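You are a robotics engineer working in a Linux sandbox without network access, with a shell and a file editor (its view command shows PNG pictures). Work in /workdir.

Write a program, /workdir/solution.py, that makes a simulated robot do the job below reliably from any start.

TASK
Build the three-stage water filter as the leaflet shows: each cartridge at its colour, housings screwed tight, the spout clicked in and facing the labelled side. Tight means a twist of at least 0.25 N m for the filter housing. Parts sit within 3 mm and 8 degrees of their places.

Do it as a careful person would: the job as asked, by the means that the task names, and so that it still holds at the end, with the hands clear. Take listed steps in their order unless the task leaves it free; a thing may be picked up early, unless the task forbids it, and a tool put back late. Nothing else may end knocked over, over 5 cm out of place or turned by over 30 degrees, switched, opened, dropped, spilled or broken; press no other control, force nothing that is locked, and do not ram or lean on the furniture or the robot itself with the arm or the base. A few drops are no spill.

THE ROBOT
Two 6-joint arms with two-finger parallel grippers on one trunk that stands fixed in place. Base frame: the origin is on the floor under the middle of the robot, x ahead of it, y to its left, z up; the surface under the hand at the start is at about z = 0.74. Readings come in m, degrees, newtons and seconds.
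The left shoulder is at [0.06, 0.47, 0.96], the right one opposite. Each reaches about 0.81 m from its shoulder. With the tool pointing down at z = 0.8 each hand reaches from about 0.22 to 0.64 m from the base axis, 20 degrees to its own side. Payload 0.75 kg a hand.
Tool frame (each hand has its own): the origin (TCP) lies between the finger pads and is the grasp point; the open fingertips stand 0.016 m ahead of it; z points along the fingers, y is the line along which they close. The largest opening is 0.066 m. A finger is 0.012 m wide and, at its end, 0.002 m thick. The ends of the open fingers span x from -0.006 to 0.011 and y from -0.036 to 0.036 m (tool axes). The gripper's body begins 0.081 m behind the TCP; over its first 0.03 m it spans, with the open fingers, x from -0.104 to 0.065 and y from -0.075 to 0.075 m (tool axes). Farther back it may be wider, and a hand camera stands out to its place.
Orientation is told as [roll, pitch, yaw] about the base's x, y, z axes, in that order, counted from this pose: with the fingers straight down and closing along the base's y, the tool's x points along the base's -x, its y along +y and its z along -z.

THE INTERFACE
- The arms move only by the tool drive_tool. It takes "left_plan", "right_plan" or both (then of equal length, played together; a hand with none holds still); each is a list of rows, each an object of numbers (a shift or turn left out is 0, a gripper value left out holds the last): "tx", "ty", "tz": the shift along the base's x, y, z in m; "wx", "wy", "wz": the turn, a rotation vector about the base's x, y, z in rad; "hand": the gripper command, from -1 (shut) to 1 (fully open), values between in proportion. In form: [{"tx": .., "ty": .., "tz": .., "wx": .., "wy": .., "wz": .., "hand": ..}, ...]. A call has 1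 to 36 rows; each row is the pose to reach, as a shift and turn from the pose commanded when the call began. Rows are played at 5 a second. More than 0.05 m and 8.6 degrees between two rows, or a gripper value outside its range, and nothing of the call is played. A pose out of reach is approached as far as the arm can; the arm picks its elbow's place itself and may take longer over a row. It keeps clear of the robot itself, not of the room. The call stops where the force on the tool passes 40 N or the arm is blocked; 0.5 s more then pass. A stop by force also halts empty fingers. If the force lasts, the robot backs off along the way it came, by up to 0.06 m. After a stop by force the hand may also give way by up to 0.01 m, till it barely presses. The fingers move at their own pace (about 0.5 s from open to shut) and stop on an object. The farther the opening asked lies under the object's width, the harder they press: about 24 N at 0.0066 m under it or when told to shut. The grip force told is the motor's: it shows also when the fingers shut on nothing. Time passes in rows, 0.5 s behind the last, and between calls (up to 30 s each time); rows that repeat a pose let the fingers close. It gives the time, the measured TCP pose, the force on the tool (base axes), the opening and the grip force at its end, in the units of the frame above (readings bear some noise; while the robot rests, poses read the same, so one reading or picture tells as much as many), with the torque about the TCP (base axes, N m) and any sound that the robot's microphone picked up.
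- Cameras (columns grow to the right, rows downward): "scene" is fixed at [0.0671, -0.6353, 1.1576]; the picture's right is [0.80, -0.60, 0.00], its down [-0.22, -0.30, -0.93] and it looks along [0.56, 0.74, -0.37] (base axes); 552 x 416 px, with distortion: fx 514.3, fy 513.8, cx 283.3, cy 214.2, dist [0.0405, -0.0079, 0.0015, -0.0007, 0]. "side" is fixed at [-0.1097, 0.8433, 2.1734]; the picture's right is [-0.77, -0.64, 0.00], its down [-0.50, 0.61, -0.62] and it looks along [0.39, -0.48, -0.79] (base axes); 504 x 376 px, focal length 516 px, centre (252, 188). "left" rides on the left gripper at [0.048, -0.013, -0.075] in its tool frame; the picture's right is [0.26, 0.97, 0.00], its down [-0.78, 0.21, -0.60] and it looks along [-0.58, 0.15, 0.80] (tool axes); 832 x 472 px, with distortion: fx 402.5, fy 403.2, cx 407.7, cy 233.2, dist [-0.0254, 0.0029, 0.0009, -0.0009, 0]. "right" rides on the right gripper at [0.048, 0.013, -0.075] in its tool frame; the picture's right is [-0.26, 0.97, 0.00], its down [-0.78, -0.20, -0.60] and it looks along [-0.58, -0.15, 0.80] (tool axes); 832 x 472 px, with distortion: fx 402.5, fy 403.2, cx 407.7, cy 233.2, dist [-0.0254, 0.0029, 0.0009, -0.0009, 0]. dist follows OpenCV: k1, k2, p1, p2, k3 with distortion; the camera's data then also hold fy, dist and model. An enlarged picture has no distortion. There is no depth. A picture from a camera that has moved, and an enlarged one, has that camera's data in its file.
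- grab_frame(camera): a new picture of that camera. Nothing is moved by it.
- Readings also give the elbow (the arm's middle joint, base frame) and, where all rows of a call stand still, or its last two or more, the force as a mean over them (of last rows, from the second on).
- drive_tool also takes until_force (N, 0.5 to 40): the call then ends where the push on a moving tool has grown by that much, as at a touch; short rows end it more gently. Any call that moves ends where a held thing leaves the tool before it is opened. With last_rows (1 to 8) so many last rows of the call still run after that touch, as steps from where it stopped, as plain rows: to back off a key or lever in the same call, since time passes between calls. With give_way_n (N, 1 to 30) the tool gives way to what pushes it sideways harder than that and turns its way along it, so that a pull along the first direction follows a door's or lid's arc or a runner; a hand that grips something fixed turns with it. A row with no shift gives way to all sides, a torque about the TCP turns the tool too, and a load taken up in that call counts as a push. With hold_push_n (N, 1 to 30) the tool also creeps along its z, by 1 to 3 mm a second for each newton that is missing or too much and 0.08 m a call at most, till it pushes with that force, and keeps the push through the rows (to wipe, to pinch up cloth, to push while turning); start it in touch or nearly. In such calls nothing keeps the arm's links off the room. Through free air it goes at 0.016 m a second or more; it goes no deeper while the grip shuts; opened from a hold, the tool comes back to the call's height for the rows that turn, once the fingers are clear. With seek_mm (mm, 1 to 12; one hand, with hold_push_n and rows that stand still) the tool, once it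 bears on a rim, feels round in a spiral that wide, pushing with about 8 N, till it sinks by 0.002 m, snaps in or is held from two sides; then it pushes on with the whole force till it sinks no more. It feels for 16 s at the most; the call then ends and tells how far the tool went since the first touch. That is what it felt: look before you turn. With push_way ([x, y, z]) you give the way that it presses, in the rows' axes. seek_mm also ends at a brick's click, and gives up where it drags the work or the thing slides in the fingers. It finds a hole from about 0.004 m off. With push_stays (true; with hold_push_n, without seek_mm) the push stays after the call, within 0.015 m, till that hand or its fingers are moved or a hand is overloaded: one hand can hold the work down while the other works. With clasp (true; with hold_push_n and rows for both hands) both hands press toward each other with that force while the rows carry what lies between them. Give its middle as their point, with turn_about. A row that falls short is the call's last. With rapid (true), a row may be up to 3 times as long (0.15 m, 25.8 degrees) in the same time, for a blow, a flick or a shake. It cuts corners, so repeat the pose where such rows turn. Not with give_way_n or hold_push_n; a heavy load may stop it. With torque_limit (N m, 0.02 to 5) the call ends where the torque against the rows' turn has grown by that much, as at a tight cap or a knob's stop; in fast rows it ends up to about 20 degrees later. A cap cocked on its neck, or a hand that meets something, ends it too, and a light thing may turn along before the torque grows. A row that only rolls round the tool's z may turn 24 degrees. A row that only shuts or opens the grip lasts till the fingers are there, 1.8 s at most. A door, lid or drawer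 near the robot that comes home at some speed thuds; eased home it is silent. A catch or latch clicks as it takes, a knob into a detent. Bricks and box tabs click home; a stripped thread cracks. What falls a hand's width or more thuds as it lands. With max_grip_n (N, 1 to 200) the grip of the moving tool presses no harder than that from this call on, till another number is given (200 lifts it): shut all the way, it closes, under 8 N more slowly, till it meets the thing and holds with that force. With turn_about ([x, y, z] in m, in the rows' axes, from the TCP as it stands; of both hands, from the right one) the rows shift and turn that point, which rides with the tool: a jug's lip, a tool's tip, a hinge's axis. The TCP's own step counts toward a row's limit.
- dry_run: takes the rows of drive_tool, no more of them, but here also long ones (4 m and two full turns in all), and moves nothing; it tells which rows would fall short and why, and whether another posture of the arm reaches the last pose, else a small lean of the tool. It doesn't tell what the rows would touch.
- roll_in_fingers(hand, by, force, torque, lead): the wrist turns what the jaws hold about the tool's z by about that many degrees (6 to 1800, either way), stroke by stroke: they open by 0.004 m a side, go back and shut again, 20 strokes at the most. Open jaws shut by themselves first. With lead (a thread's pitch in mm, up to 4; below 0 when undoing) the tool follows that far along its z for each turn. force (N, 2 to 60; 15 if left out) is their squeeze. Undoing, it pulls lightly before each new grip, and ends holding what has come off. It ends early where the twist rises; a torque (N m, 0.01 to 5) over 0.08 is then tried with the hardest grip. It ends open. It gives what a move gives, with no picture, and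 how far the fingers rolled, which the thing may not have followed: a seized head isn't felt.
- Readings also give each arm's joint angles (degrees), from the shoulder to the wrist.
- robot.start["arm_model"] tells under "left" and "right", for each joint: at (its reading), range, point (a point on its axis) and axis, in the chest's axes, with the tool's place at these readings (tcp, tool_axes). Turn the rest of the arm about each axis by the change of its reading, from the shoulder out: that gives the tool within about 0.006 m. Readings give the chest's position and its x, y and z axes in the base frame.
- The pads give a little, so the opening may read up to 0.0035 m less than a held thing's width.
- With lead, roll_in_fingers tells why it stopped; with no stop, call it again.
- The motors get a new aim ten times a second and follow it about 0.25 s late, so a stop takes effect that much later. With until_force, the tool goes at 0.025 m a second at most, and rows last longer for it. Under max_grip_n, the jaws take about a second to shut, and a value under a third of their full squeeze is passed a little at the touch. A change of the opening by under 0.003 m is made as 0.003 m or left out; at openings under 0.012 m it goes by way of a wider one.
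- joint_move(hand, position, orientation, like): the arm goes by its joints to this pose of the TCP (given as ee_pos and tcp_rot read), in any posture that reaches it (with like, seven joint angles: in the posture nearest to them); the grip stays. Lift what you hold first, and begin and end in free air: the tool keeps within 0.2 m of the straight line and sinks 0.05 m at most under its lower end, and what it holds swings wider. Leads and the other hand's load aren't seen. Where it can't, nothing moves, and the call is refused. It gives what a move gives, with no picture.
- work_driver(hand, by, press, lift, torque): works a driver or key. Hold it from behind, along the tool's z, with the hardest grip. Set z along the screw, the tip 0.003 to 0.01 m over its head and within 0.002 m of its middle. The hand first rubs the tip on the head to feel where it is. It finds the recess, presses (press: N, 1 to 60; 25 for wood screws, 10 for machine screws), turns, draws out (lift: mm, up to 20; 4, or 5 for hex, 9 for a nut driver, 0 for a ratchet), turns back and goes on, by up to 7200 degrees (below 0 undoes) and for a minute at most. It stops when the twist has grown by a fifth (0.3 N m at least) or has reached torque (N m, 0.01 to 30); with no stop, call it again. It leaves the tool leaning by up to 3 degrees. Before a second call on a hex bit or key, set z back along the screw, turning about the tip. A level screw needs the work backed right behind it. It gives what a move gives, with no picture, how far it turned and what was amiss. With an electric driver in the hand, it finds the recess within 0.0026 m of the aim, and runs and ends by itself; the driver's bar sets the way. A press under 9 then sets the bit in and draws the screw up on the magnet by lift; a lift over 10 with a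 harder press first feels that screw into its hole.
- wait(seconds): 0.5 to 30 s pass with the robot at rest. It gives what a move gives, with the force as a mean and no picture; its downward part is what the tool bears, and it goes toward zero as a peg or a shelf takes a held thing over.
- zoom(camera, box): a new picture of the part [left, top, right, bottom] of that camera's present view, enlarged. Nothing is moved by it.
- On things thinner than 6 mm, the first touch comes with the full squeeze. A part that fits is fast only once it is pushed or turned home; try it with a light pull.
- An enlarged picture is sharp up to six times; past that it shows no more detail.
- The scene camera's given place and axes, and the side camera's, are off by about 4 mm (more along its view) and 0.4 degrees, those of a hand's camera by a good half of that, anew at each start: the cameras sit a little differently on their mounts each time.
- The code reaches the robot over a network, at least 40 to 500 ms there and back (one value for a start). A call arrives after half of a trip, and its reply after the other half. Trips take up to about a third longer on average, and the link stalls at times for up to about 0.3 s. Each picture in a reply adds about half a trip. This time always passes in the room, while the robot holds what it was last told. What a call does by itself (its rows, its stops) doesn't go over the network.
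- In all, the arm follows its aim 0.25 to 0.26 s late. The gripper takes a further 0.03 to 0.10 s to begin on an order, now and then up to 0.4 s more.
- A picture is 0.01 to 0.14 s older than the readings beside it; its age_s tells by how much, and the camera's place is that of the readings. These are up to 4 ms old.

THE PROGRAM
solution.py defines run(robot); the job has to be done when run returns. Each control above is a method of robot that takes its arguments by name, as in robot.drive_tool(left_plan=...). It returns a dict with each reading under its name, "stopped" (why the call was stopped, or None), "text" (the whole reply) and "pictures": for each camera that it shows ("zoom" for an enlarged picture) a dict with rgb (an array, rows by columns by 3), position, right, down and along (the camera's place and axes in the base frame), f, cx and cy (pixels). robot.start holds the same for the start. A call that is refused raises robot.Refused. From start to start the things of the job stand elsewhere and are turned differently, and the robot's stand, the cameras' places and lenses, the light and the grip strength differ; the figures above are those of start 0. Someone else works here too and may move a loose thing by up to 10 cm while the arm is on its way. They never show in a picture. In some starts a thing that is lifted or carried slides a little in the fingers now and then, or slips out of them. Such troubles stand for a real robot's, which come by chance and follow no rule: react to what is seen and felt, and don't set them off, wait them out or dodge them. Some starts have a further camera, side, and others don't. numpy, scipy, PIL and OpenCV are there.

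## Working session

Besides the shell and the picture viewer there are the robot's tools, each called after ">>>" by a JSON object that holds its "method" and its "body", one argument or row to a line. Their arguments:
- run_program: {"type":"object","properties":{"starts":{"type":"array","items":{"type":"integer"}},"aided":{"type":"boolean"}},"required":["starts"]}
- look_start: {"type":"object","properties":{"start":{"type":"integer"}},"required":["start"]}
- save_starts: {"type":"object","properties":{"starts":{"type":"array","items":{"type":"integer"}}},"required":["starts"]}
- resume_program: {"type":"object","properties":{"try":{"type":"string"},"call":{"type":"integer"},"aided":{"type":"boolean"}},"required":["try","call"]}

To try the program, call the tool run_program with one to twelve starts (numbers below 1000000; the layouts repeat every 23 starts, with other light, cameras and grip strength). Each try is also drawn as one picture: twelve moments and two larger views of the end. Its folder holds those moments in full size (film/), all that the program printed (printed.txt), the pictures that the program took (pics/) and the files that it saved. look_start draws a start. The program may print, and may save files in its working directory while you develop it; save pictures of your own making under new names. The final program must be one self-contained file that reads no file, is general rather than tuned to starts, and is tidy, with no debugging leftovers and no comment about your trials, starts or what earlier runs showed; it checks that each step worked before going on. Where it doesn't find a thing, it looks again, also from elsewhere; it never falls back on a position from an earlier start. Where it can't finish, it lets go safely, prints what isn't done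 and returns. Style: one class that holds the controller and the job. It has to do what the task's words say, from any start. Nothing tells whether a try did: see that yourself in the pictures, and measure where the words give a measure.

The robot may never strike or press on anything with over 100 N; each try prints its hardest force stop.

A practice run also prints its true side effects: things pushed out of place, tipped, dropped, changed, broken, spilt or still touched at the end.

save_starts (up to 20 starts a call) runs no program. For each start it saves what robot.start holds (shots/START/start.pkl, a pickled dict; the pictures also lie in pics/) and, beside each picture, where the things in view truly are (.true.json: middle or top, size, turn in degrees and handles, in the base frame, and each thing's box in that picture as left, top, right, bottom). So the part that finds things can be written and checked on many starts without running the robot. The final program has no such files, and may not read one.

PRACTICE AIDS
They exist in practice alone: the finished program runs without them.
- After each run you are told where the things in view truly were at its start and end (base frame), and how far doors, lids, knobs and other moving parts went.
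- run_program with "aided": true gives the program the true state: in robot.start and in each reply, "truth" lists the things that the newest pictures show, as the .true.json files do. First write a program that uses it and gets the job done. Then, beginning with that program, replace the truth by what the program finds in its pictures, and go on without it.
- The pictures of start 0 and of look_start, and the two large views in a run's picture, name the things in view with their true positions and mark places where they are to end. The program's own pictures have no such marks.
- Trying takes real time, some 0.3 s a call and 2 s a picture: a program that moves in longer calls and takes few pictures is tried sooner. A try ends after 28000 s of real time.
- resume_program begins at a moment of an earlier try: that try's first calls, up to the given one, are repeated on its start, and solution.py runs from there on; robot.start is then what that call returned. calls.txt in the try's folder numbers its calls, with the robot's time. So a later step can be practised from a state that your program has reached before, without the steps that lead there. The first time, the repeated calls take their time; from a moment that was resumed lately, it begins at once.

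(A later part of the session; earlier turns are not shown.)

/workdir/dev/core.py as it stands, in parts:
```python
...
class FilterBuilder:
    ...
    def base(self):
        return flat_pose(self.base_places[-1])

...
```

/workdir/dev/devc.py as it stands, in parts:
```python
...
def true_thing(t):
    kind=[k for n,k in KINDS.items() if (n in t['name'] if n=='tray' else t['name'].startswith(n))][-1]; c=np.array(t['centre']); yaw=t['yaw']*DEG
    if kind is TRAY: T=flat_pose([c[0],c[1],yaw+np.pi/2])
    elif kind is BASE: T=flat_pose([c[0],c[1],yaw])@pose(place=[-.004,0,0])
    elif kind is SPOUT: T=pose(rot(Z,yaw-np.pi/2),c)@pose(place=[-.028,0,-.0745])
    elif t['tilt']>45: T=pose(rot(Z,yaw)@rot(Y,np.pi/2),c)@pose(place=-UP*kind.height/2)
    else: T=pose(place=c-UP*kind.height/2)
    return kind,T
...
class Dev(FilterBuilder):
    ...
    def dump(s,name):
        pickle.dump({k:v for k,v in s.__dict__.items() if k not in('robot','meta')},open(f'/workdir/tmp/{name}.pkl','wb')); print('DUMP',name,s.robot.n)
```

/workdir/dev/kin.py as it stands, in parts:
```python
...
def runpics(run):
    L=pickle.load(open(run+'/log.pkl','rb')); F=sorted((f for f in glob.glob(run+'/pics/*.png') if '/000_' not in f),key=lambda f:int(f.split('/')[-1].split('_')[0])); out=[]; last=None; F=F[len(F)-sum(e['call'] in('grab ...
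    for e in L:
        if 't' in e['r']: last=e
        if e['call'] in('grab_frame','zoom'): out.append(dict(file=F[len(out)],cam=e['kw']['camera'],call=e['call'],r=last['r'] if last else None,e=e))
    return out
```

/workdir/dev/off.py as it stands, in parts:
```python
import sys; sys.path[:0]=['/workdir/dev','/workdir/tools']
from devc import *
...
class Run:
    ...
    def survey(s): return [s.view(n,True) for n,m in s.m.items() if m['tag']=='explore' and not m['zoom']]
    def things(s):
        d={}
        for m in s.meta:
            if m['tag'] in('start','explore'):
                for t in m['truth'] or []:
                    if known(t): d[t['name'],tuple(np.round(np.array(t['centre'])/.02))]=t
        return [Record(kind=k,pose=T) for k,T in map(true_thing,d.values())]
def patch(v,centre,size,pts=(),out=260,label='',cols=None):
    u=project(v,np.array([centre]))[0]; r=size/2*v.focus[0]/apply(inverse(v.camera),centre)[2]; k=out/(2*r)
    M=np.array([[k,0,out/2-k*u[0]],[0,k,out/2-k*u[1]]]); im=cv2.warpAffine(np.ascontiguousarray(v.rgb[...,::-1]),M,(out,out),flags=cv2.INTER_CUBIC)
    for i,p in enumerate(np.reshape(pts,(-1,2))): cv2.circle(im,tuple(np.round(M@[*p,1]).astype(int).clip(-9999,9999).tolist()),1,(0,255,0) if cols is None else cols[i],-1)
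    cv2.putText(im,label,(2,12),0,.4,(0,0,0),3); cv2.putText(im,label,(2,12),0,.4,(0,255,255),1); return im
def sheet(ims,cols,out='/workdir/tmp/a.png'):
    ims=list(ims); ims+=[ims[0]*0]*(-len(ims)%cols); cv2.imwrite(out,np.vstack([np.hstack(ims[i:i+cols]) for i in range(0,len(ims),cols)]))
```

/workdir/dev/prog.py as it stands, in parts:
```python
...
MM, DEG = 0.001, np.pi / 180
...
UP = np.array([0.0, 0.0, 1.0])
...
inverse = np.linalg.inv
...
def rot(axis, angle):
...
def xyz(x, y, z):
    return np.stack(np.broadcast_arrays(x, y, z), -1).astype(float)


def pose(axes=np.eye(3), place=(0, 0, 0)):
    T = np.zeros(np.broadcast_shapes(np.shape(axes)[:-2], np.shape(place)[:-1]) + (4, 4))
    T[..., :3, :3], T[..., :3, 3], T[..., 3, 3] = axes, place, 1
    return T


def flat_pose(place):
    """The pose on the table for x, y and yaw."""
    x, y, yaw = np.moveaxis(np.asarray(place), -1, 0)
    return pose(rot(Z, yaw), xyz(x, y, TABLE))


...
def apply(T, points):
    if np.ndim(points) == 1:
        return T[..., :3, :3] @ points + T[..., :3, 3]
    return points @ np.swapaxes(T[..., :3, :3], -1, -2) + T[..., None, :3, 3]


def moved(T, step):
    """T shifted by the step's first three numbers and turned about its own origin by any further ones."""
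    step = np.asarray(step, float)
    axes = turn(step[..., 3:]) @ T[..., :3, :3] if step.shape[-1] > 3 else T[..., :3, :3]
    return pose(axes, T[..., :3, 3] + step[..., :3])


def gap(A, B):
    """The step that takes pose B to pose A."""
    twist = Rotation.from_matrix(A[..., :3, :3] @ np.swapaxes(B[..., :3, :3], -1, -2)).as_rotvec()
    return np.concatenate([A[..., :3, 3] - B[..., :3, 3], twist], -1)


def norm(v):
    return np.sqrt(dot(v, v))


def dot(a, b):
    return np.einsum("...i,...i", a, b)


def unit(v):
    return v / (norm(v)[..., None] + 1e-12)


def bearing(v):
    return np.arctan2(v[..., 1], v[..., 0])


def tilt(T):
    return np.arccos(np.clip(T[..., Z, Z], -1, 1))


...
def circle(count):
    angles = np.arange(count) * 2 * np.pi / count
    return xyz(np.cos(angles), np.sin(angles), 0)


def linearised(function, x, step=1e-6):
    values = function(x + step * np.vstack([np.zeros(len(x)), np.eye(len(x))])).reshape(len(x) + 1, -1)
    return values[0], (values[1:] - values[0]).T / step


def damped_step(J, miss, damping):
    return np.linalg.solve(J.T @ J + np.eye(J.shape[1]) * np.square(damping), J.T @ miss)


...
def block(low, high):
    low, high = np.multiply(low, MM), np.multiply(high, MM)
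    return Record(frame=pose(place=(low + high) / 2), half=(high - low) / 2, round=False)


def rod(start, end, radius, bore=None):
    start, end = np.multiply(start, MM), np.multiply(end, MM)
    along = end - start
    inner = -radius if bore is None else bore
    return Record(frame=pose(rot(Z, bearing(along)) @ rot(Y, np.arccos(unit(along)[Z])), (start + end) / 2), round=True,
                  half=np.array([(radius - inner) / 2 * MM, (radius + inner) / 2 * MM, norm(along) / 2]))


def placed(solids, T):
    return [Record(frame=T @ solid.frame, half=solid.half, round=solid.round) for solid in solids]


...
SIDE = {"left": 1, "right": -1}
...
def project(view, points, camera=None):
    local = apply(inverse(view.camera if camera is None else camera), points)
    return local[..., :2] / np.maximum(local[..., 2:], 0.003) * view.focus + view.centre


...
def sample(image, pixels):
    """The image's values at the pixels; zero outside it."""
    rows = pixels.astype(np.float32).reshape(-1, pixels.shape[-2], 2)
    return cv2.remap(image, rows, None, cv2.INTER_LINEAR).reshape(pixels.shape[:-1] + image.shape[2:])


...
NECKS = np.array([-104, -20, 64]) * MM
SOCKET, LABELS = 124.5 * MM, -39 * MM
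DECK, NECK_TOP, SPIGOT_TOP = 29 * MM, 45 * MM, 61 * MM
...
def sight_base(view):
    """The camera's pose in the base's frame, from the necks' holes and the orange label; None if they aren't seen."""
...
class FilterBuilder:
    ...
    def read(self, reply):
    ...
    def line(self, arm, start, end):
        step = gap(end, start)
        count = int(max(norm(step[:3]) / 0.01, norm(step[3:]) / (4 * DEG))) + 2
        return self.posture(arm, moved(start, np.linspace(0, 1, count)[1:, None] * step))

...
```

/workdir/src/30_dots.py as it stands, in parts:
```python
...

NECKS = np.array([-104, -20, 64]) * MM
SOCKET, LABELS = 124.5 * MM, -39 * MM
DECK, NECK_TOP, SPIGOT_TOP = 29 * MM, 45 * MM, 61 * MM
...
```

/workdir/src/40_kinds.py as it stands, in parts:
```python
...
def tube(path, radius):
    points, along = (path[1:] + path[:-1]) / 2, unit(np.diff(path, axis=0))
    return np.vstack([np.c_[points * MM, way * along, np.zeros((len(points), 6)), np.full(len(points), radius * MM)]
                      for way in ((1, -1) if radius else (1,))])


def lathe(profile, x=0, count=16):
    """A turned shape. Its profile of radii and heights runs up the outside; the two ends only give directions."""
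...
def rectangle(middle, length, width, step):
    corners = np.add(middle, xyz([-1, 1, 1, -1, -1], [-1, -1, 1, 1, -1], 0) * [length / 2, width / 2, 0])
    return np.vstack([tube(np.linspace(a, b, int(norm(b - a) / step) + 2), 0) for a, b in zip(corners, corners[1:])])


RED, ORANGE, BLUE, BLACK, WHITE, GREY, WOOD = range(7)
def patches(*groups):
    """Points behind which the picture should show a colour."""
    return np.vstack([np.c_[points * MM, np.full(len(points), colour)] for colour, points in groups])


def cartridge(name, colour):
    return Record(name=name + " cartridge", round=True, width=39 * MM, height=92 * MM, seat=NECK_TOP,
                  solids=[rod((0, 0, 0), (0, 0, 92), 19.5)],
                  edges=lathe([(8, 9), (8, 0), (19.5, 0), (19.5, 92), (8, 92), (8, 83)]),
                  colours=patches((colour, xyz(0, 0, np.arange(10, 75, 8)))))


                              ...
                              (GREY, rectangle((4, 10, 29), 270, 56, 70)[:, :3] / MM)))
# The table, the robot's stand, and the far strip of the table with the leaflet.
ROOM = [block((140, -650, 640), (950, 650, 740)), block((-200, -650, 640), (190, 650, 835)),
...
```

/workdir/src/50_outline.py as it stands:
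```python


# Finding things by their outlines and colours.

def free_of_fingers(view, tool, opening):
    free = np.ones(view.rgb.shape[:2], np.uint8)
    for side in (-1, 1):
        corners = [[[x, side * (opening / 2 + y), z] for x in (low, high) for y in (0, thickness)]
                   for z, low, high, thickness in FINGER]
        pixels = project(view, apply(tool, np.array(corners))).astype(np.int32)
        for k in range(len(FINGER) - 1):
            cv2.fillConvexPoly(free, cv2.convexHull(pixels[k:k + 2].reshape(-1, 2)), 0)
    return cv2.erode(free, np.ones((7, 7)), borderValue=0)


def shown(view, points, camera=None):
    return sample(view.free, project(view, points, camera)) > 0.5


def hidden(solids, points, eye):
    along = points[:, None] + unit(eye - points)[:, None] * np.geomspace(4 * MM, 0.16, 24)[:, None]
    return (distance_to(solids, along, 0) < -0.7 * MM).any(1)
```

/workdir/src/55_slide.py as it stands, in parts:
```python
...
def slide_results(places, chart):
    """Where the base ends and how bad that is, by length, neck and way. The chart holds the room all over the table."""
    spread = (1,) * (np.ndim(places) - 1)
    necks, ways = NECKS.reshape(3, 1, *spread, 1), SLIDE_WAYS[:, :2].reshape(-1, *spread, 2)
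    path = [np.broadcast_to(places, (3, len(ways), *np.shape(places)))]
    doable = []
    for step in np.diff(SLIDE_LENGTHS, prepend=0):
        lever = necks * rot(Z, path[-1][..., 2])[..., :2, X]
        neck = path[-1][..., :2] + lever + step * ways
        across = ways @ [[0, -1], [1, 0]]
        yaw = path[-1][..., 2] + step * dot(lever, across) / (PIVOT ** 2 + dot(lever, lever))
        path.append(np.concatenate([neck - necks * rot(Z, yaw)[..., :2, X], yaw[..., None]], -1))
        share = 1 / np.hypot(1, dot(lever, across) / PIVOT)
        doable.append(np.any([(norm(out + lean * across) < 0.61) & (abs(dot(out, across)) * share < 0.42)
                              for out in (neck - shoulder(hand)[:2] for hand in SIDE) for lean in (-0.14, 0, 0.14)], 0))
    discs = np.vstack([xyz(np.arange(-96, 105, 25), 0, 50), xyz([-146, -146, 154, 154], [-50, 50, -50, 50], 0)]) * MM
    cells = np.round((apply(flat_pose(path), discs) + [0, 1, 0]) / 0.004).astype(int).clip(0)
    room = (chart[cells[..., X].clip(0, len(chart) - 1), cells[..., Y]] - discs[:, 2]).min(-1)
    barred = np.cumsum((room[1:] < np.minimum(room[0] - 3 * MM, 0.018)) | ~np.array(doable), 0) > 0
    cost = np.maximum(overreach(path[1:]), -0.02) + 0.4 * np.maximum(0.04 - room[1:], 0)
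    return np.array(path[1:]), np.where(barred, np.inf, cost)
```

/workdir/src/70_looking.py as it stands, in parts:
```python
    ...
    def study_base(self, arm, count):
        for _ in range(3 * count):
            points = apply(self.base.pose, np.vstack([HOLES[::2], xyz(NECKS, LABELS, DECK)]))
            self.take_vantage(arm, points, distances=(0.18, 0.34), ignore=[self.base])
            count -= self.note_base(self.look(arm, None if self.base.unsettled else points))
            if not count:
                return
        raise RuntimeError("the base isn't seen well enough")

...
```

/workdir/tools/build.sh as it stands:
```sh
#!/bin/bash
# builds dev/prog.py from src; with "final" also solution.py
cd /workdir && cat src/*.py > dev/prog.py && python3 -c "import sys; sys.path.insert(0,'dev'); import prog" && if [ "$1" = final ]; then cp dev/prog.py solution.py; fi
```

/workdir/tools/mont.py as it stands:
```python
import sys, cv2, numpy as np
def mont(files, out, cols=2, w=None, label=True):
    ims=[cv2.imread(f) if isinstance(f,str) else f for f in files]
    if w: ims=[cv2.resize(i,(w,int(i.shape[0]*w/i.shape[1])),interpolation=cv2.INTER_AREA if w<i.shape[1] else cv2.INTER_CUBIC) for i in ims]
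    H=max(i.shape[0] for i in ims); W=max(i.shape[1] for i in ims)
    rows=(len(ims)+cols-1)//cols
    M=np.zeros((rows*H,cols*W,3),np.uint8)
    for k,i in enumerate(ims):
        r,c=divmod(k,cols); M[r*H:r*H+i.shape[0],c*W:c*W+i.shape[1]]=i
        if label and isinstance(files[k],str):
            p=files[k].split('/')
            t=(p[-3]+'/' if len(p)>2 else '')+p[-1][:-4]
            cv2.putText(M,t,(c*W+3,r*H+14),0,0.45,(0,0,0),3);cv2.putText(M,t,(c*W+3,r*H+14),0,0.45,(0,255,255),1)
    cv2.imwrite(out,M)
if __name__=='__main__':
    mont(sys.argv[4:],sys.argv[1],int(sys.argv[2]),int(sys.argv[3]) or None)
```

```bash
cd /workdir && cat >> src/50_outline.py <<'EOF'


def ramp(value, low, high):
    return np.clip((value - low) / (high - low), 0, 1)


def log_light(view):
    return np.log(cv2.GaussianBlur(view.rgb.astype(np.float32), (0, 0), 0.9) + 15)


def features(view):
    """Maps of how well each colour shows, and of the distance to the nearest edge of each of eight directions."""
    if not hasattr(view, "colours"):
        light = log_light(view)
        red, green, blue = np.moveaxis(light, -1, 0)
        warmth = red - blue
        maps = [ramp(red - 2 * green + blue, 0.12, 0.3) * ramp(warmth, 0.1, 0.3),
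                ramp(warmth, 0.65, 0.95) * ramp(green - blue, 0.2, 0.35), ramp(warmth, -0.22, -0.45),
                ramp(red, 4.8, 4.3) * ramp(warmth, -0.5, -0.3), ramp(abs(warmth - 0.1), 0.45, 0.3) * ramp(green, 4.2, 4.6),
                ramp(abs(warmth), 0.3, 0.18), ramp(warmth, 0.15, 0.3)]
        view.colours = (np.array(maps) * 255).astype(np.uint8)
        dx, dy = cv2.Sobel(light, -1, 1, 0) / 8, cv2.Sobel(light, -1, 0, 1) / 8
        slope = np.sqrt(((dx + 1j * dy) ** 2).mean(-1))
        edges = cv2.Canny(*((part * 1000).astype(np.int16) for part in (slope.real, slope.imag)), 14, 28, L2gradient=True)
        gaps = [cv2.distanceTransform((~((edges > 0) & (np.cos(2 * np.angle(slope) - k * np.pi / 4) > 0.75))).astype(np.uint8),
                                      cv2.DIST_L2, 3) for k in range(8)]
        view.gaps = np.minimum(gaps, 255).round().astype(np.uint8)
    return view.colours, view.gaps


def outline(edges, T, view):
    """The edges' points, their pixels, their normals in the picture, and whether they face the camera."""
    middles, along, below, above, radius = np.split(edges, [3, 6, 9, 12], 1)
    to_eye = apply(inverse(T), view.camera[:3, 3])[..., None, :] - middles
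    aside = np.cross(along, to_eye)
    sine = np.minimum(radius / (norm(aside)[..., None] + 1e-9), 1)
    aside = unit(aside)
    points = middles + radius * (np.sqrt(1 - sine ** 2) * aside + sine * np.cross(aside, along))
    camera = inverse(T) @ view.camera
    pixels = project(view, points, camera)
    normals = unit(project(view, points + 0.1 * MM * along, camera) - pixels) @ [[0, -1], [1, 0]]
    return apply(T, points), pixels, normals, (dot(below, to_eye) >= 0) | (dot(above, to_eye) >= 0)


def cells(view, pixels):
    columns, rows = np.moveaxis(np.round(pixels).clip(0, np.array(view.free.shape[::-1]) - 1).astype(int), -1, 0)
    return rows, columns


def colour_match(kind, poses, views):
    """The share of the kind's colours that the views show at each pose."""
    found, count = 0, 0.3 * len(kind.colours)
    for view in views:
        rows, columns = cells(view, project(view, kind.colours[:, :3], inverse(poses) @ view.camera))
        free = view.free[rows, columns]
        found = found + (features(view)[0][kind.colours[:, 3].astype(int), rows, columns] * free).sum(-1) / 255
        count = count + free.sum(-1)
    return found / count


def edge_match(edges, poses, views, tolerance, screens=None):
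    """The share of the edges that the views show at each pose."""
    found, count = 0, 0.15 * len(edges)
    for view in views:
        points, pixels, normals, usable = outline(edges, poses, view)
        rows, columns = cells(view, pixels)
        usable &= view.free[rows, columns] > 0
        if screens:
            usable &= ~hidden(screens, points, view.camera[:3, 3])
        gaps = features(view)[1][np.round(bearing(normals) * 8 / np.pi).astype(int) % 8, rows, columns]
        allowed = 1 + tolerance * view.focus[0] / norm(points - view.camera[:3, 3])
        found, count = found + (usable * np.exp(-(gaps / allowed) ** 2)).sum(-1), count + usable.sum(-1)
    return found / count


def likely_poses(kind, rest, views, middle, reach, random):
    """Poses at which a thing resting that way near the middle best explains the views, the best first."""
    count = int((reach / kind.grain) ** 2 * (3 if kind.round and tilt(rest) == 0 else 25)) + 1000
    spots = np.sqrt(random.random((count, 1))) * reach * rot(Z, random.uniform(0, 7, count))[:, :, X] + middle * [1, 1, 0]
    guesses = np.c_[spots[:, :2], random.uniform(-np.pi, np.pi, count), np.full(count, kind.lift / 2)]
    for fineness in (1, 0.8, 0.6, 0.45, 0.33, 0.25):
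        poses = moved(flat_pose(guesses[:, :3]), guesses[:, 3:].clip(0, kind.lift) * UP) @ rest
        colour = np.concatenate([colour_match(kind, part, views) for part in np.array_split(poses, len(poses) // 4000 + 1)])
        kept = np.argsort(-colour)[:max(len(poses) // 6, 2500)]
        edges = kind.edges[::len(kind.edges) // int(25 / fineness) + 1]
        score = (0.2 + colour[kept]) * np.concatenate([edge_match(edges, poses[part], views, kind.grain * fineness)
                                                       for part in np.array_split(kept, len(kept) // 2000 + 1)])
        kept = kept[np.argsort(-score)]
        firsts = np.unique(np.round(guesses[kept, :2] / (1.5 * kind.grain)), axis=0, return_index=True)[1]
        kept = kept[np.sort(firsts)[:int(100 * fineness)]]
        jitter = random.normal(size=(24, len(kept), 4)) * fineness * [kind.grain / 2, kind.grain / 2, 0.15, 3 * MM]
        guesses = np.vstack([guesses[kept], *(guesses[kept] + jitter)])
    return poses[kept]


def refine(edges, T, views, screens, spread, reach=4 * MM):
    """Draws the outline onto the strongest edges within reach. The spread tells how far each of the pose's three shifts
    and three turns may be off."""
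    start, ruler = T, np.linspace(-1, 1, 49)
    lights = [log_light(view) for view in views]
    clear = [~hidden(screens, outline(edges, T, view)[0], view.camera[:3, 3]) for view in views]
    for window in np.geomspace(reach, 0.8 * MM, 6):
        slopes, misses = [], []
        for view, light, usable in zip(views, lights, clear):
            points, pixels, normals, facing = outline(edges, T, view)
            scale = view.focus[0] / norm(points - view.camera[:3, 3])
            span = 2 + window * scale
            profile = sample(light, pixels[:, None] + np.outer(span, ruler)[..., None] * normals[:, None])
            strength = ndimage.gaussian_filter1d(norm(np.gradient(profile, ruler, axis=1)), 1.2) / span[:, None]
            peaks = strength * (strength == ndimage.maximum_filter1d(strength, 5)) * (1 - ruler ** 2)
            usable = usable & facing & shown(view, points)
            weight = usable * np.sqrt(ramp(peaks.max(1), 0.01, 0.05)) / (0.4 + 0.25 * MM * scale)
            J = linearised(lambda x: dot(project(view, apply(moved(T, x) @ inverse(T), points)), normals), np.zeros(6))[1]
            slopes.append(J * weight[:, None])
            misses.append(ruler[peaks.argmax(1)] * span * weight)
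        J, miss, drift = np.vstack(slopes), np.concatenate(misses), gap(T, start)
        step, trust = drift, np.ones(len(miss))
        for _ in range(5):
            step = damped_step(J * trust[:, None], (miss + J @ drift) * trust, 2 / np.asarray(spread))
            trust = 1 / np.hypot(1, (miss - J @ (step - drift)) * MM / window)
        T = moved(start, step)
    return T
EOF
python3 - <<'EOF'
p='/workdir/src/40_kinds.py'; s=open(p).read()
a=s.index("def cartridge(")
s=s[:a]+'''def kind_of(name, solids, **traits):
    """Round things look the same from all sides. Lift is how far above the table a thing may rest, grain the step of
    the search for it, and seat the height of its foot on the base."""
    return Record(**{**dict(name=name, solids=solids, round=False, rests=[pose()], lift=0, grain=6 * MM), **traits})


def lying(height, radius):
    return pose(rot(X, np.pi / 2), [0, height / 2 * MM, radius * MM])


BEND = np.linspace(0, np.pi, 11)
PIPE = np.vstack([xyz(0, 0, np.linspace(48, 104, 8)), xyz(32.5 - 32.5 * np.cos(BEND), 0, 111.5 + 32.5 * np.sin(BEND)),
                  [65, 0, 104]])
RING = kind_of("sealing ring", [rod((0, 0, 0), (0, 0, 4.5), 28.7, 24.3)],
               round=True, lift=11 * MM, width=57.5 * MM, height=4.5 * MM, seat=DECK,
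               edges=tube(circle(24)[np.arange(25) % 24] * 26.7 + 2.25 * UP, 2.25),
               colours=patches((RED, circle(16) * 26.5 + 2.25 * UP)))
CARTRIDGES = [kind_of(name + " cartridge", [rod((0, 0, 0), (0, 0, 92), 19.5)],
                      round=True, rests=[pose(), lying(92, 19)], lift=6 * MM, width=39 * MM, height=92 * MM, seat=NECK_TOP,
                      edges=lathe([(8, 0), (19.5, 0), (19.5, 92), (8, 92), (8, 83)]),
                      colours=patches((colour, xyz(0, 0, np.arange(10, 83, 8)))))
              for name, colour in (("white", WHITE), ("black", BLACK), ("orange", ORANGE))]
HOUSING = kind_of("housing", [rod((0, 0, 0), (0, 0, 115), 28)],
                  round=True, rests=[pose(), lying(115, 28)], lift=6 * MM, width=56 * MM, height=115 * MM, seat=42 * MM,
                  edges=lathe([(24.5, 9), (24.5, 0), (28, 0), (28, 14), (28, 93), (28, 112), (25, 115), (0, 115)]),
                  colours=patches((BLUE, circle(8) * 18 + 110 * UP), (BLUE, circle(8) * 27 + 7 * UP)))
SPOUT = kind_of("spout", [rod((0, 0, 0), (0, 0, 18), 6), rod((0, 0, 18), (0, 0, 43), 10)]
                + [rod(PIPE[a], PIPE[b], 5) for a, b in ((0, 8), (8, 10), (10, 12), (12, 14), (14, 16), (16, 19))],
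                rests=[pose(), lying(149, 7)], lift=6 * MM, width=10 * MM, height=149 * MM, seat=30 * MM,
                edges=np.vstack([lathe([(6, 1), (6, 18), (10, 18), (10, 42), (5, 46)], count=8), tube(PIPE, 5)]),
                colours=patches((GREY, xyz(0, 0, np.arange(5, 45, 5)))))
SLEEVE = kind_of("sleeve", [rod((0, 0, 0), (0, 0, 18), 9.5)])
BAR = kind_of("bar", [block((-12, -29, -7), (12, 29, 0))])
TRAY = kind_of("tray", [block((-135, -105, 0), (135, 105, 4))]
               + [block((x - 2, -105, 0), (x + 2, 105, 14)) for x in (-133, 133)]
               + [block((-135, y - 2, 0), (135, y + 2, 14)) for y in (-103, 103)],
               grain=12 * MM, height=14 * MM, edges=rectangle((0, 0, 13), 270, 210, 20),
               colours=patches((GREY, rectangle((0, 0, 8), 240, 180, 60)[:, :3] / MM),
                               (WOOD, rectangle((0, 0, 8), 310, 250, 70)[:, :3] / MM)))
BASE = kind_of("base", [block((-146, -50, 0), (154, 50, 29)), rod((124.5, 0, 29), (124.5, 0, 48), 12)]
               + [rod((x, 0, 29), (x, 0, top), radius) for x in NECKS / MM for radius, top in ((23.5, 44), (6, 61))],
               grain=8 * MM, height=61 * MM,
               edges=np.vstack([rectangle((4, 0, 29), 296, 96, 25), lathe([(12, 29), (12, 48), (8.5, 48), (6, 45)], 124.5)]
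                               + [lathe([(23.5, 29), (23.5, 42), (20.5, 45), (6, 45), (6, 59)], x, 12) for x in NECKS / MM]
                               + [rectangle((x, LABELS / MM, 29), 50, 11, 10) for x in NECKS / MM]),
               colours=patches((GREY, rectangle((4, 10, 29), 270, 56, 50)[:, :3] / MM),
                               (WOOD, rectangle((4, 0, 29), 360, 160, 70)[:, :3] / MM)))
'''+s[s.index("# The table, the robot"):]
open(p,'w').write(s)
EOF
tools/build.sh; cat > tmp/find.py <<'EOF'
import sys; sys.path.insert(0,'/workdir/dev')
from off import *
ims=[]
for name in sys.argv[1:]:
    R=Run(name); th=R.things(); V=R.survey(); rng=np.random.default_rng(0); print(name)
    for hand,kinds in (('left',[TRAY,RING,*CARTRIDGES,BASE]),('right',[TRAY,HOUSING,SPOUT])):
        views=[v for v in V if v.arm.hand==hand]
        for kind in kinds:
            t0=time.time(); mid=lambda T:apply(T,UP*kind.height/2); out=[]
            for rest in kind.rests:
                P=likely_poses(kind,rest,views,xyz(.5,.3*SIDE[hand]*(kind is not BASE),0),.27,rng); done=[]
                for T in P:
                    if any(norm(mid(T)-d)<.03 for d in done) or len(done)>3: continue
                    done.append(mid(T)); d=min(norm(mid(T)-mid(t.pose)) for t in th if t.kind is kind)
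                    scr=[s for o in th if o.kind is not TRAY and norm(apply(o.pose,UP*o.kind.height/2)-mid(T))>.03 for s in placed(o.kind.solids,o.pose)]
                    T2=refine(kind.edges,T,views,scr+placed(kind.solids,T),[.01,.01,.004,.03,.03,.2])
                    e,c=edge_match(kind.edges,T2,views,1.5*MM,scr+placed(kind.solids,T2)),colour_match(kind,T2,views)
                    out.append((e*(c+.2),'%s%s e%.2f c%.2f d%.0f'%('*' if d<.015 else '','L' if tilt(rest) else 'U',e,c,d*1000),T2))
            out.sort(key=lambda o:-o[0]); print('  %-17s %.1fs'%(kind.name,time.time()-t0),' | '.join(o[1] for o in out[:5]))
EOF
python3 tmp/find.py 019_start0 019_start7 018_start12
```

```text
019_start0
  tray              2.0s *U e0.79 c0.81 d7 | U e0.49 c0.71 d39 | U e0.51 c0.66 d57 | U e0.47 c0.66 d45
  sealing ring      1.0s *U e0.86 c0.94 d7 | *U e0.85 c0.94 d7 | *U e0.81 c0.92 d8
  white cartridge   3.0s *U e0.69 c0.94 d8 | L e0.56 c0.93 d239 | L e0.52 c0.95 d393 | L e0.38 c0.91 d344 | U e0.35 c0.92 d213
  black cartridge   3.0s *U e0.76 c0.78 d6 | U e0.79 c0.07 d92 | L e0.20 c0.70 d34 | L e0.22 c0.49 d40 | U e0.70 c0.01 d179
  orange cartridge  2.8s *U e0.78 c0.65 d6 | L e0.28 c0.53 d40 | U e0.75 c0.00 d85 | U e0.70 c0.00 d92 | L e0.17 c0.41 d46
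  base              2.0s *U e0.61 c0.92 d9 | U e0.47 c0.80 d79 | U e0.43 c0.74 d43 | U e0.38 c0.81 d40
  tray              1.3s *U e0.76 c0.84 d11 | U e0.46 c0.65 d46 | U e0.43 c0.64 d38 | U e0.45 c0.56 d45
  housing           2.1s *U e0.79 c0.73 d14 | *L e0.70 c0.70 d12 | *U e0.66 c0.74 d14 | L e0.34 c0.63 d92 | L e0.27 c0.51 d50
  spout             2.5s U e0.70 c0.94 d16 | L e0.36 c0.93 d167 | L e0.39 c0.83 d104 | L e0.35 c0.93 d107 | L e0.34 c0.94 d93
019_start7
  tray              1.4s *U e0.77 c0.87 d1 | U e0.56 c0.67 d43 | U e0.54 c0.68 d56 | U e0.54 c0.62 d47
  sealing ring      0.7s *U e0.91 c0.93 d4 | *U e0.89 c0.94 d5 | *U e0.88 c0.93 d5
  white cartridge   2.2s *U e0.79 c0.90 d5 | L e0.45 c0.88 d213 | L e0.41 c0.84 d290 | L e0.33 c0.88 d331 | L e0.32 c0.93 d279
  black cartridge   2.1s *U e0.87 c0.80 d5 | U e0.87 c0.16 d94 | L e0.36 c0.58 d37 | L e0.30 c0.71 d31 | L e0.23 c0.52 d44
  orange cartridge  1.8s *U e0.87 c0.84 d5 | L e0.29 c0.58 d31 | L e0.25 c0.53 d44 | L e0.14 c0.47 d40
  base              1.3s *U e0.65 c0.73 d3 | U e0.47 c0.63 d84 | U e0.47 c0.62 d39 | U e0.39 c0.66 d41
  tray              1.2s *U e0.80 c0.86 d2 | U e0.52 c0.66 d43 | U e0.50 c0.58 d43 | U e0.45 c0.64 d41
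  housing           1.9s *L e0.76 c0.86 d4 | *U e0.73 c0.74 d3 | *U e0.77 c0.54 d3 | L e0.47 c0.48 d100 | L e0.33 c0.56 d35
  spout             2.5s *U e0.70 c0.89 d3 | L e0.38 c0.93 d176 | U e0.36 c0.93 d63 | L e0.38 c0.87 d133 | L e0.31 c0.92 d84
018_start12
  tray              1.5s *U e0.77 c0.87 d2 | U e0.53 c0.67 d59 | U e0.49 c0.71 d34 | U e0.38 c0.60 d293
  sealing ring      0.8s *U e0.88 c0.92 d3 | *U e0.85 c0.94 d3 | *U e0.83 c0.94 d4
  white cartridge   2.4s *U e0.74 c0.86 d4 | L e0.52 c0.92 d217 | L e0.36 c0.90 d297 | L e0.36 c0.85 d69 | L e0.32 c0.88 d196
  black cartridge   2.3s *U e0.76 c0.69 d4 | U e0.77 c0.14 d91 | L e0.30 c0.63 d31 | L e0.28 c0.61 d38 | L e0.25 c0.53 d52
  orange cartridge  2.2s *U e0.78 c0.63 d3 | L e0.29 c0.43 d39 | U e0.74 c0.02 d90 | U e0.75 c0.00 d86 | L e0.17 c0.47 d41
  base              1.4s *U e0.65 c0.85 d4 | U e0.46 c0.74 d83 | U e0.44 c0.78 d41 | U e0.39 c0.75 d42
  tray              1.1s *U e0.73 c0.77 d2 | U e0.48 c0.59 d38 | U e0.43 c0.62 d44 | U e0.40 c0.61 d42
  housing           1.8s *U e0.76 c0.72 d5 | *L e0.74 c0.68 d3 | *U e0.68 c0.68 d4 | U e0.29 c0.38 d43 | L e0.26 c0.35 d98
  spout             1.9s *U e0.68 c0.91 d5 | L e0.43 c0.93 d186 | L e0.41 c0.93 d177 | L e0.41 c0.91 d98 | U e0.38 c0.91 d163
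```

```bash
cd /workdir && cat > tmp/find2.py <<'EOF'
import sys; sys.path.insert(0,'/workdir/dev')
from off import *
np.set_printoptions(precision=1)
found={}
for name in sys.argv[1:]:
    R=Run(name); th=R.things(); V=R.survey(); rng=np.random.default_rng(0); out=[]
    for t in sorted(th,key=lambda t:t.kind.name):
        kind=t.kind
        if kind is TRAY: continue
        views=[v for v in V if v.arm.hand==('left' if t.pose[1,3]>0 else 'right')]; mid=lambda T:apply(T,UP*kind.height/2)
        T=likely_poses(kind,kind.rests[int(tilt(t.pose)>1)],views,mid(t.pose),.02,rng)[0]
        scr=[s for o in th if o.kind is not TRAY and o is not t for s in placed(o.kind.solids,o.pose)]
        T=refine(kind.edges,T,views,scr+placed(kind.solids,T),[.01,.01,.01,.05,.05,.2]); found.setdefault(name,[]).append((kind.name,T))
        out.append('%s%s'%(kind.name[:4],(mid(T)-mid(t.pose))*1000))
    print(name,' '.join(out))
pickle.dump(found,open('/workdir/tmp/found.pkl','wb'))
EOF
python3 tmp/find2.py 019_start0 019_start4 019_start7 019_start9 018_start12
```

```text
019_start0 base[ 7.4  5.3 -0.2] blac[ 2.2  5.5 -0.6] hous[11.3  3.3 -0.7] hous[11.7  7.   1.1] hous[11.7  8.2  1.4] oran[ 2.1  6.1 -0.1] seal[ 4.2  5.1 -0.2] seal[3.6 6.4 0.1] seal[ 3.   7.8 -0.6] spou[13.8  6.9  1.6] whit[ 2.8  7.6 -0.2]
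019_start4 base[-3.6 -4.2  1.4] blac[ 2.7 -1.7 -0.6] hous[ 1.1 -2.8 -1.2] hous[ 1.3 -2.9 -1.2] hous[ 1.5 -3.8 -1.5] oran[ 2.9 -2.3 -0.2] seal[ 1.9 -2.1 -0.1] seal[ 2.8 -2.3  0.1] seal[ 2.8 -2.5  0.2] spou[ 0.8 -3.9 -0.3] whit[ 2.4 -2.7  0.1]
019_start7 base[ 3.1 -0.8 -0.1] blac[ 5.4 -0.6 -1.5] hous[ 2.2 -0.5 -1.3] hous[ 3.  -0.9  0.3] hous[ 2.  -0.4  0.2] oran[ 5.3 -1.2 -1.1] seal[ 4.6 -0.5 -1. ] seal[ 4.5 -0.7 -0.6] seal[ 4.4 -0.9 -0.4] spou[ 3.1 -0.7  0.6] whit[ 5.1 -1.2 -0.9]
019_start9 base[-3.1 -2.6 -0.8] blac[-1.2 -1.6 -1.2] hous[-3.7 -2.  -1.4] hous[-2.4 -2.4 -0.4] hous[-3.4 -2.8  1.1] oran[-1.5 -1.8 -0.5] seal[-2.  -2.2 -0.9] seal[-1.6 -2.  -0.8] seal[-2.2 -2.  -0.4] spou[-1.2 -1.4  1.8] whit[-1.4 -1.8 -0.6]
018_start12 base[ 3.   2.8 -0.5] blac[ 2.3  3.5 -1.6] hous[ 2.3  2.1 -1.4] hous[ 3.5  3.3 -0.6] hous[ 3.6  2.6 -0.1] oran[ 2.3  2.5 -0.2] seal[ 2.4  1.9 -0.3] seal[ 2.   2.4 -0. ] seal[2.7 2.9 0.6] spou[4.8 2.2 0.2] whit[ 2.1  2.6 -0.2]
```

```bash
cd /workdir && cat >> dev/off.py <<'EOF'
def oldviews(run,only=None):
    import kin
    out={}
    for p in kin.runpics('/workdir/runs/'+run):
        h=p['cam']; k=int(p['file'].split('/')[-1][:3])
        if h not in SIDE or (only and k not in only): continue
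        R=Run.__new__(Run); n=p['e']['note'][h]; R.m={k:dict(hand=h,q=n['q'],errors=n['err'],width=n['width'])}; R.files={k:p['file']}; out[k]=R.view(k)
    np.set_printoptions(precision=2); return out
def overlay(v,kind,T,centre,size,out=400,label='',screens=(),edges=None):
    pts,px,nr,ok=outline(kind.edges if edges is None else edges,T,v); ok&=shown(v,pts)&~hidden(placed(kind.solids,T)+list(screens),pts,v.camera[:3,3])
    return patch(v,apply(T,centre),size,px[ok],out,label)
EOF
cat > tmp/basefit.py <<'EOF'
import sys; sys.path.insert(0,'/workdir/dev')
from off import *
V=[]
for name in ['019_start4','019_start7']:
    R=Run(name)
    for n,m in R.m.items():
        if m['zoom']:
            v=R.view(n,True); s=sight_base(v)
            if s and s.score>17: v.camera=s.camera; V.append(v)
print(len(V)); pickle.dump(V,open('/workdir/tmp/baseviews.pkl','wb'))
# mean gradient magnitude on level planes
def ortho(z,box,k):
    g=xyz(*np.meshgrid(np.arange(box[0],box[2],1/k),np.arange(box[3],box[1],-1/k)),z)*MM; A=[]
    for v in V:
        px=project(v,g); A.append(np.where(sample(v.free,px)[...,None]>0,sample(v.rgb,px),np.nan))
    return np.nan_to_num(np.nanmean(A,0)).astype(np.uint8)[...,::-1].copy()
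im=ortho(28.5,(-160,-60,165,60),5)
for x in range(-150,161,10): cv2.line(im,((x+160)*5,0),((x+160)*5,8 if x%50 else 20),(0,0,255)); cv2.line(im,((x+160)*5,520),((x+160)*5,528 if x%50 else 535),(0,0,255))
for y in range(-50,51,10): cv2.line(im,(0,(60-y)*5),(20,(60-y)*5),(0,0,255))
rows=[np.hstack([overlay(v,BASE,pose(),c,s,325) for v in V[i:i+15:3]]) for i,c,s in((0,[SOCKET,0,.042],.05),(1,[SOCKET,0,.042],.05),(2,[NECKS[1],-.01,.042],.1))]
cv2.imwrite('/workdir/tmp/a.png',np.vstack([im]+rows))
EOF
python3 tmp/basefit.py
```

```text
40/workdir/tmp/basefit.py:16: RuntimeWarning: Mean of empty slice
  return np.nan_to_num(np.nanmean(A,0)).astype(np.uint8)[...,::-1].copy()
```

View /workdir/tmp/a.png

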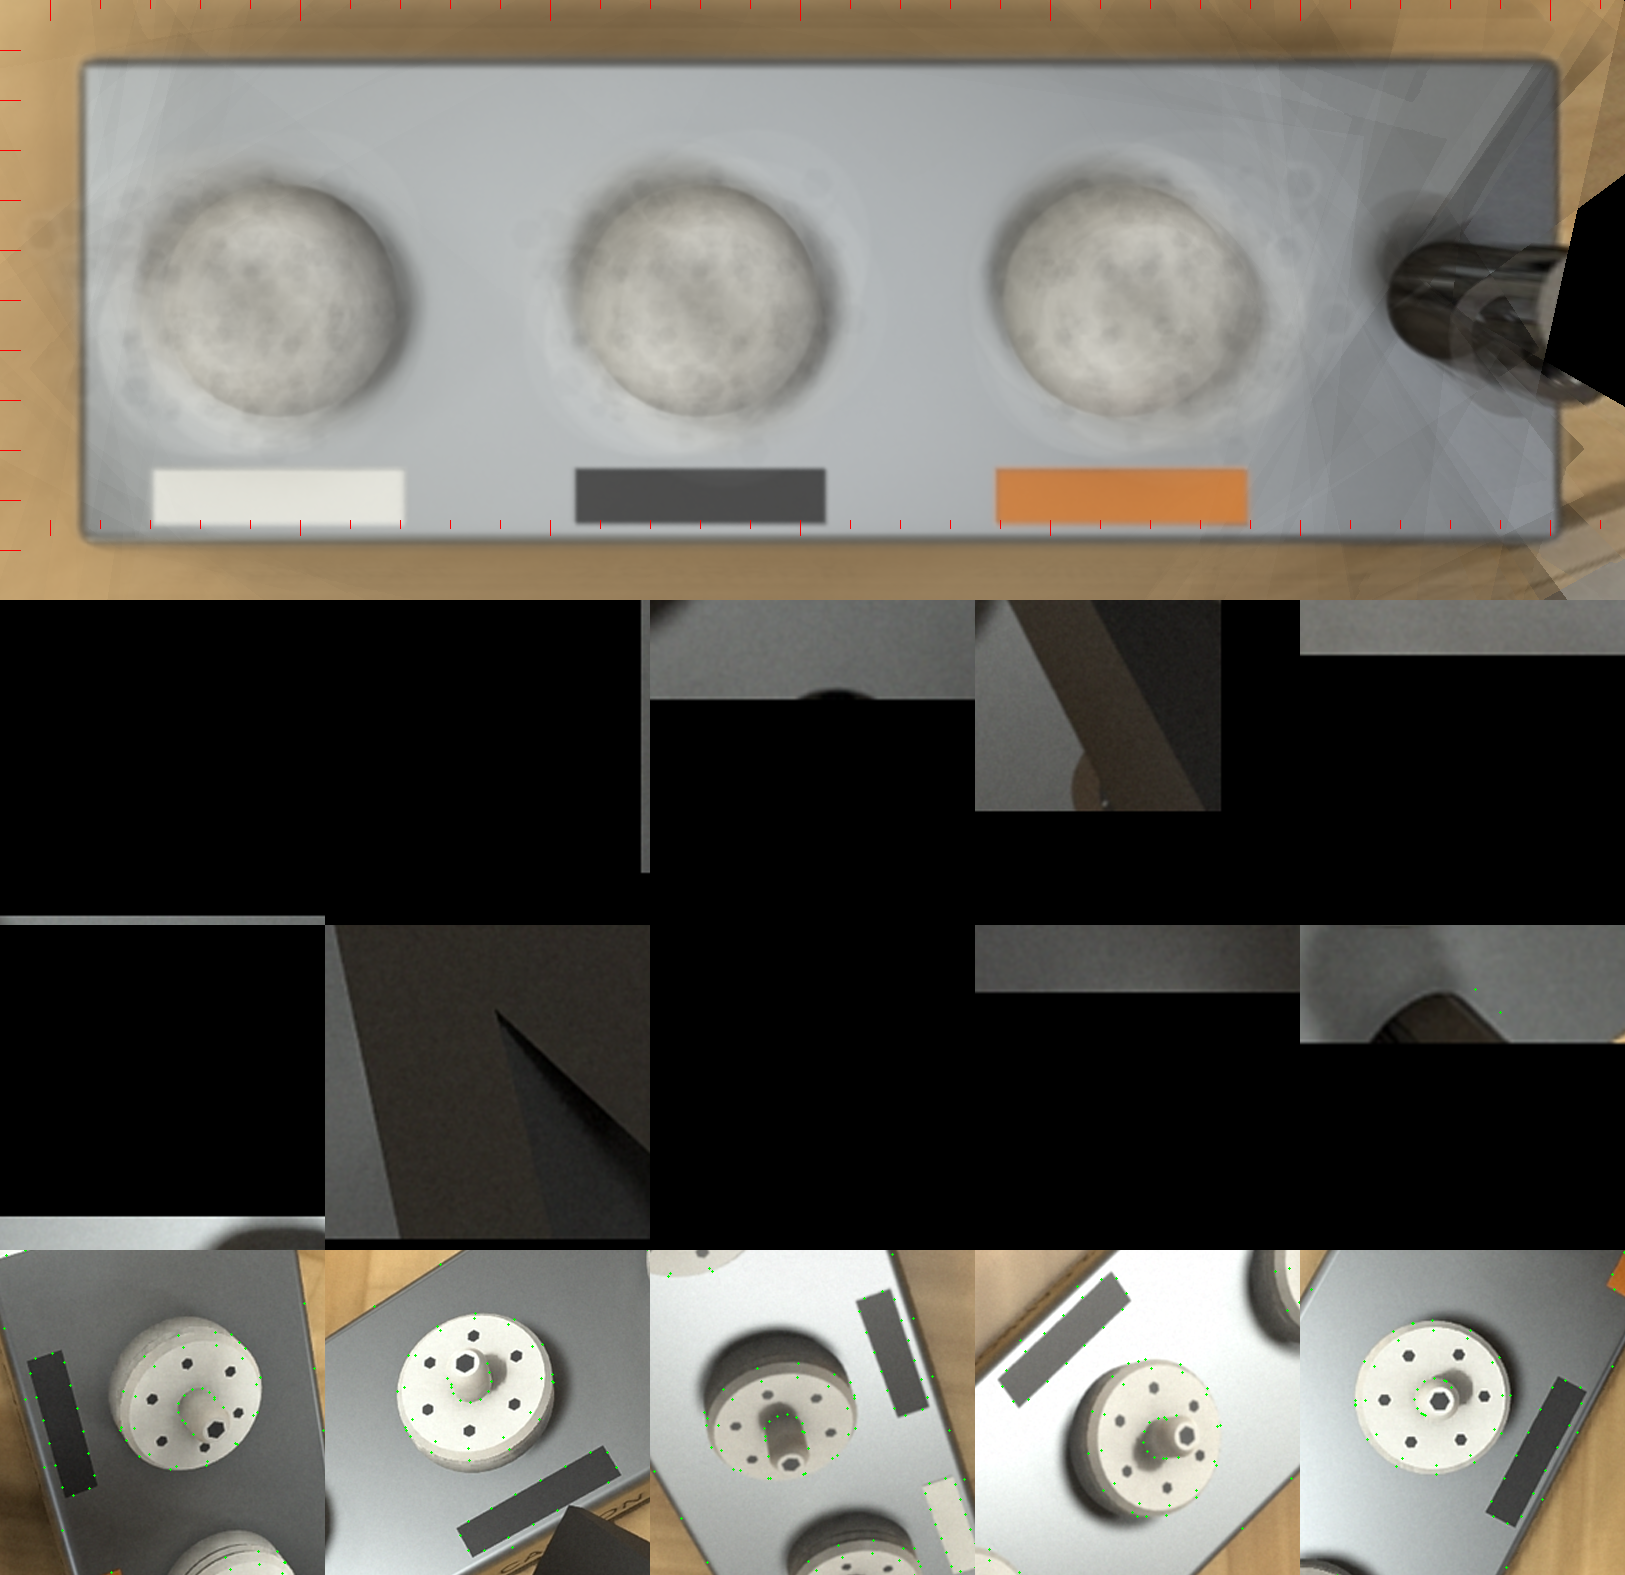

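```bash
cd /workdir && python3 - <<'EOF'
import re
p='/workdir/src/30_dots.py'; s=open(p).read()
s=s.replace("[-104, -20, 64]","[-108, -24, 60]").replace("124.5 * MM","125 * MM"); open(p,'w').write(s)
p='/workdir/src/40_kinds.py'; s=open(p).read()
s=s.replace("(-146, -50, 0), (154, 50, 29)","(-150, -50, 0), (150, 50, 29)").replace("124.5","125").replace("rectangle((4, 0, 29), 296, 96, 25)","rectangle((0, 0, 29), 294, 94, 25)").replace("rectangle((4,","rectangle((0,"); open(p,'w').write(s)
p='/workdir/src/55_slide.py'; s=open(p).read()
s=s.replace("np.arange(-96, 105, 25)","np.arange(-100, 101, 25)").replace("[-146, -146, 154, 154]","[-150, -150, 150, 150]"); open(p,'w').write(s)
p='/workdir/dev/devc.py'; s=open(p).read()
s=s.replace("@pose(place=[-.004,0,0])",""); open(p,'w').write(s)
p='/workdir/src/70_looking.py'; s=open(p).read()
s=s.replace("xyz(NECKS, LABELS, DECK)]))","xyz(NECKS, LABELS, DECK), [SOCKET, 0, NECK_TOP]]))"); open(p,'w').write(s)
EOF
tools/build.sh; cat > tmp/basefit.py <<'EOF'
import sys; sys.path.insert(0,'/workdir/dev')
from off import *
V=[]
def take(v):
    s=sight_base(v)
    if s and s.score>16:
        v.camera=s.camera
        if shown(v,circle(6)*.016+[SOCKET,0,.045]).all(): V.append(v)
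for name in ['019_start4','019_start7','019_start0','018_start12']:
    R=Run(name)
    for n,m in R.m.items(): take(R.view(n,True))
V.sort(key=lambda v:-v.focus[0]/norm(v.camera[:3,3]-[SOCKET,0,.04])); V=V[:20]
print(len(V)); pickle.dump(V,open('/workdir/tmp/baseviews.pkl','wb'))
sheet([overlay(v,BASE,pose(),[SOCKET,0,.042],.05,320) for v in V[:15]],5)
EOF
python3 tmp/basefit.py
```

```text
14
```

View /workdir/tmp/a.png

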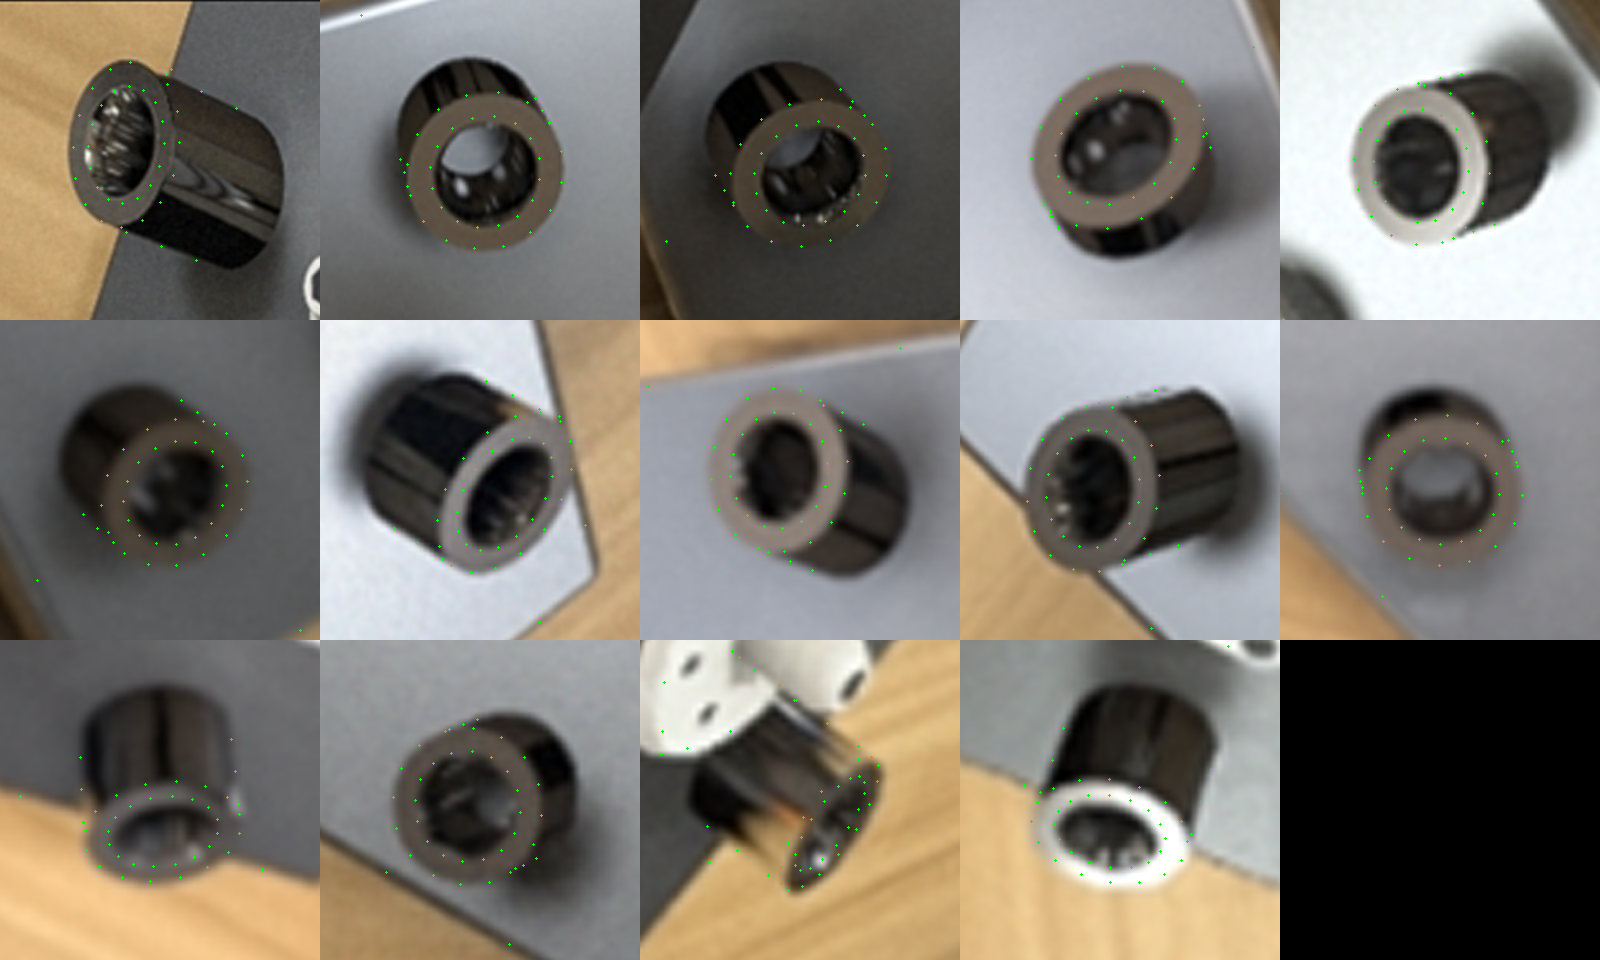

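```bash
cd /workdir && cat > tmp/leaf.py <<'EOF'
import sys; sys.path.insert(0,'/workdir/dev')
from off import *
R=Run('019_start7'); V=R.survey(); ims=[]
c=np.array([0.809,0.057,0.74])
for v in V:
    foot=xyz(-96.5,np.linspace(-210,210,22),0)*MM+c
    if shown(v,foot).sum()<7: continue
    im=np.ascontiguousarray(v.rgb[...,::-1])
    for col,P in (((0,255,0),foot),*[(col,np.linspace([-96.5,y,0],[x,y,265],15)*MM+c) for y in(-210,210) for col,x in(((0,0,255),96.5),((255,0,0),40))]):
        for p in project(v,P): cv2.circle(im,tuple(p.clip(-999,9999).astype(int).tolist()),3,col,-1)
    ims.append(im)
sheet(ims[:4],2)
EOF
python3 tmp/leaf.py
```

```text
(no output)
```

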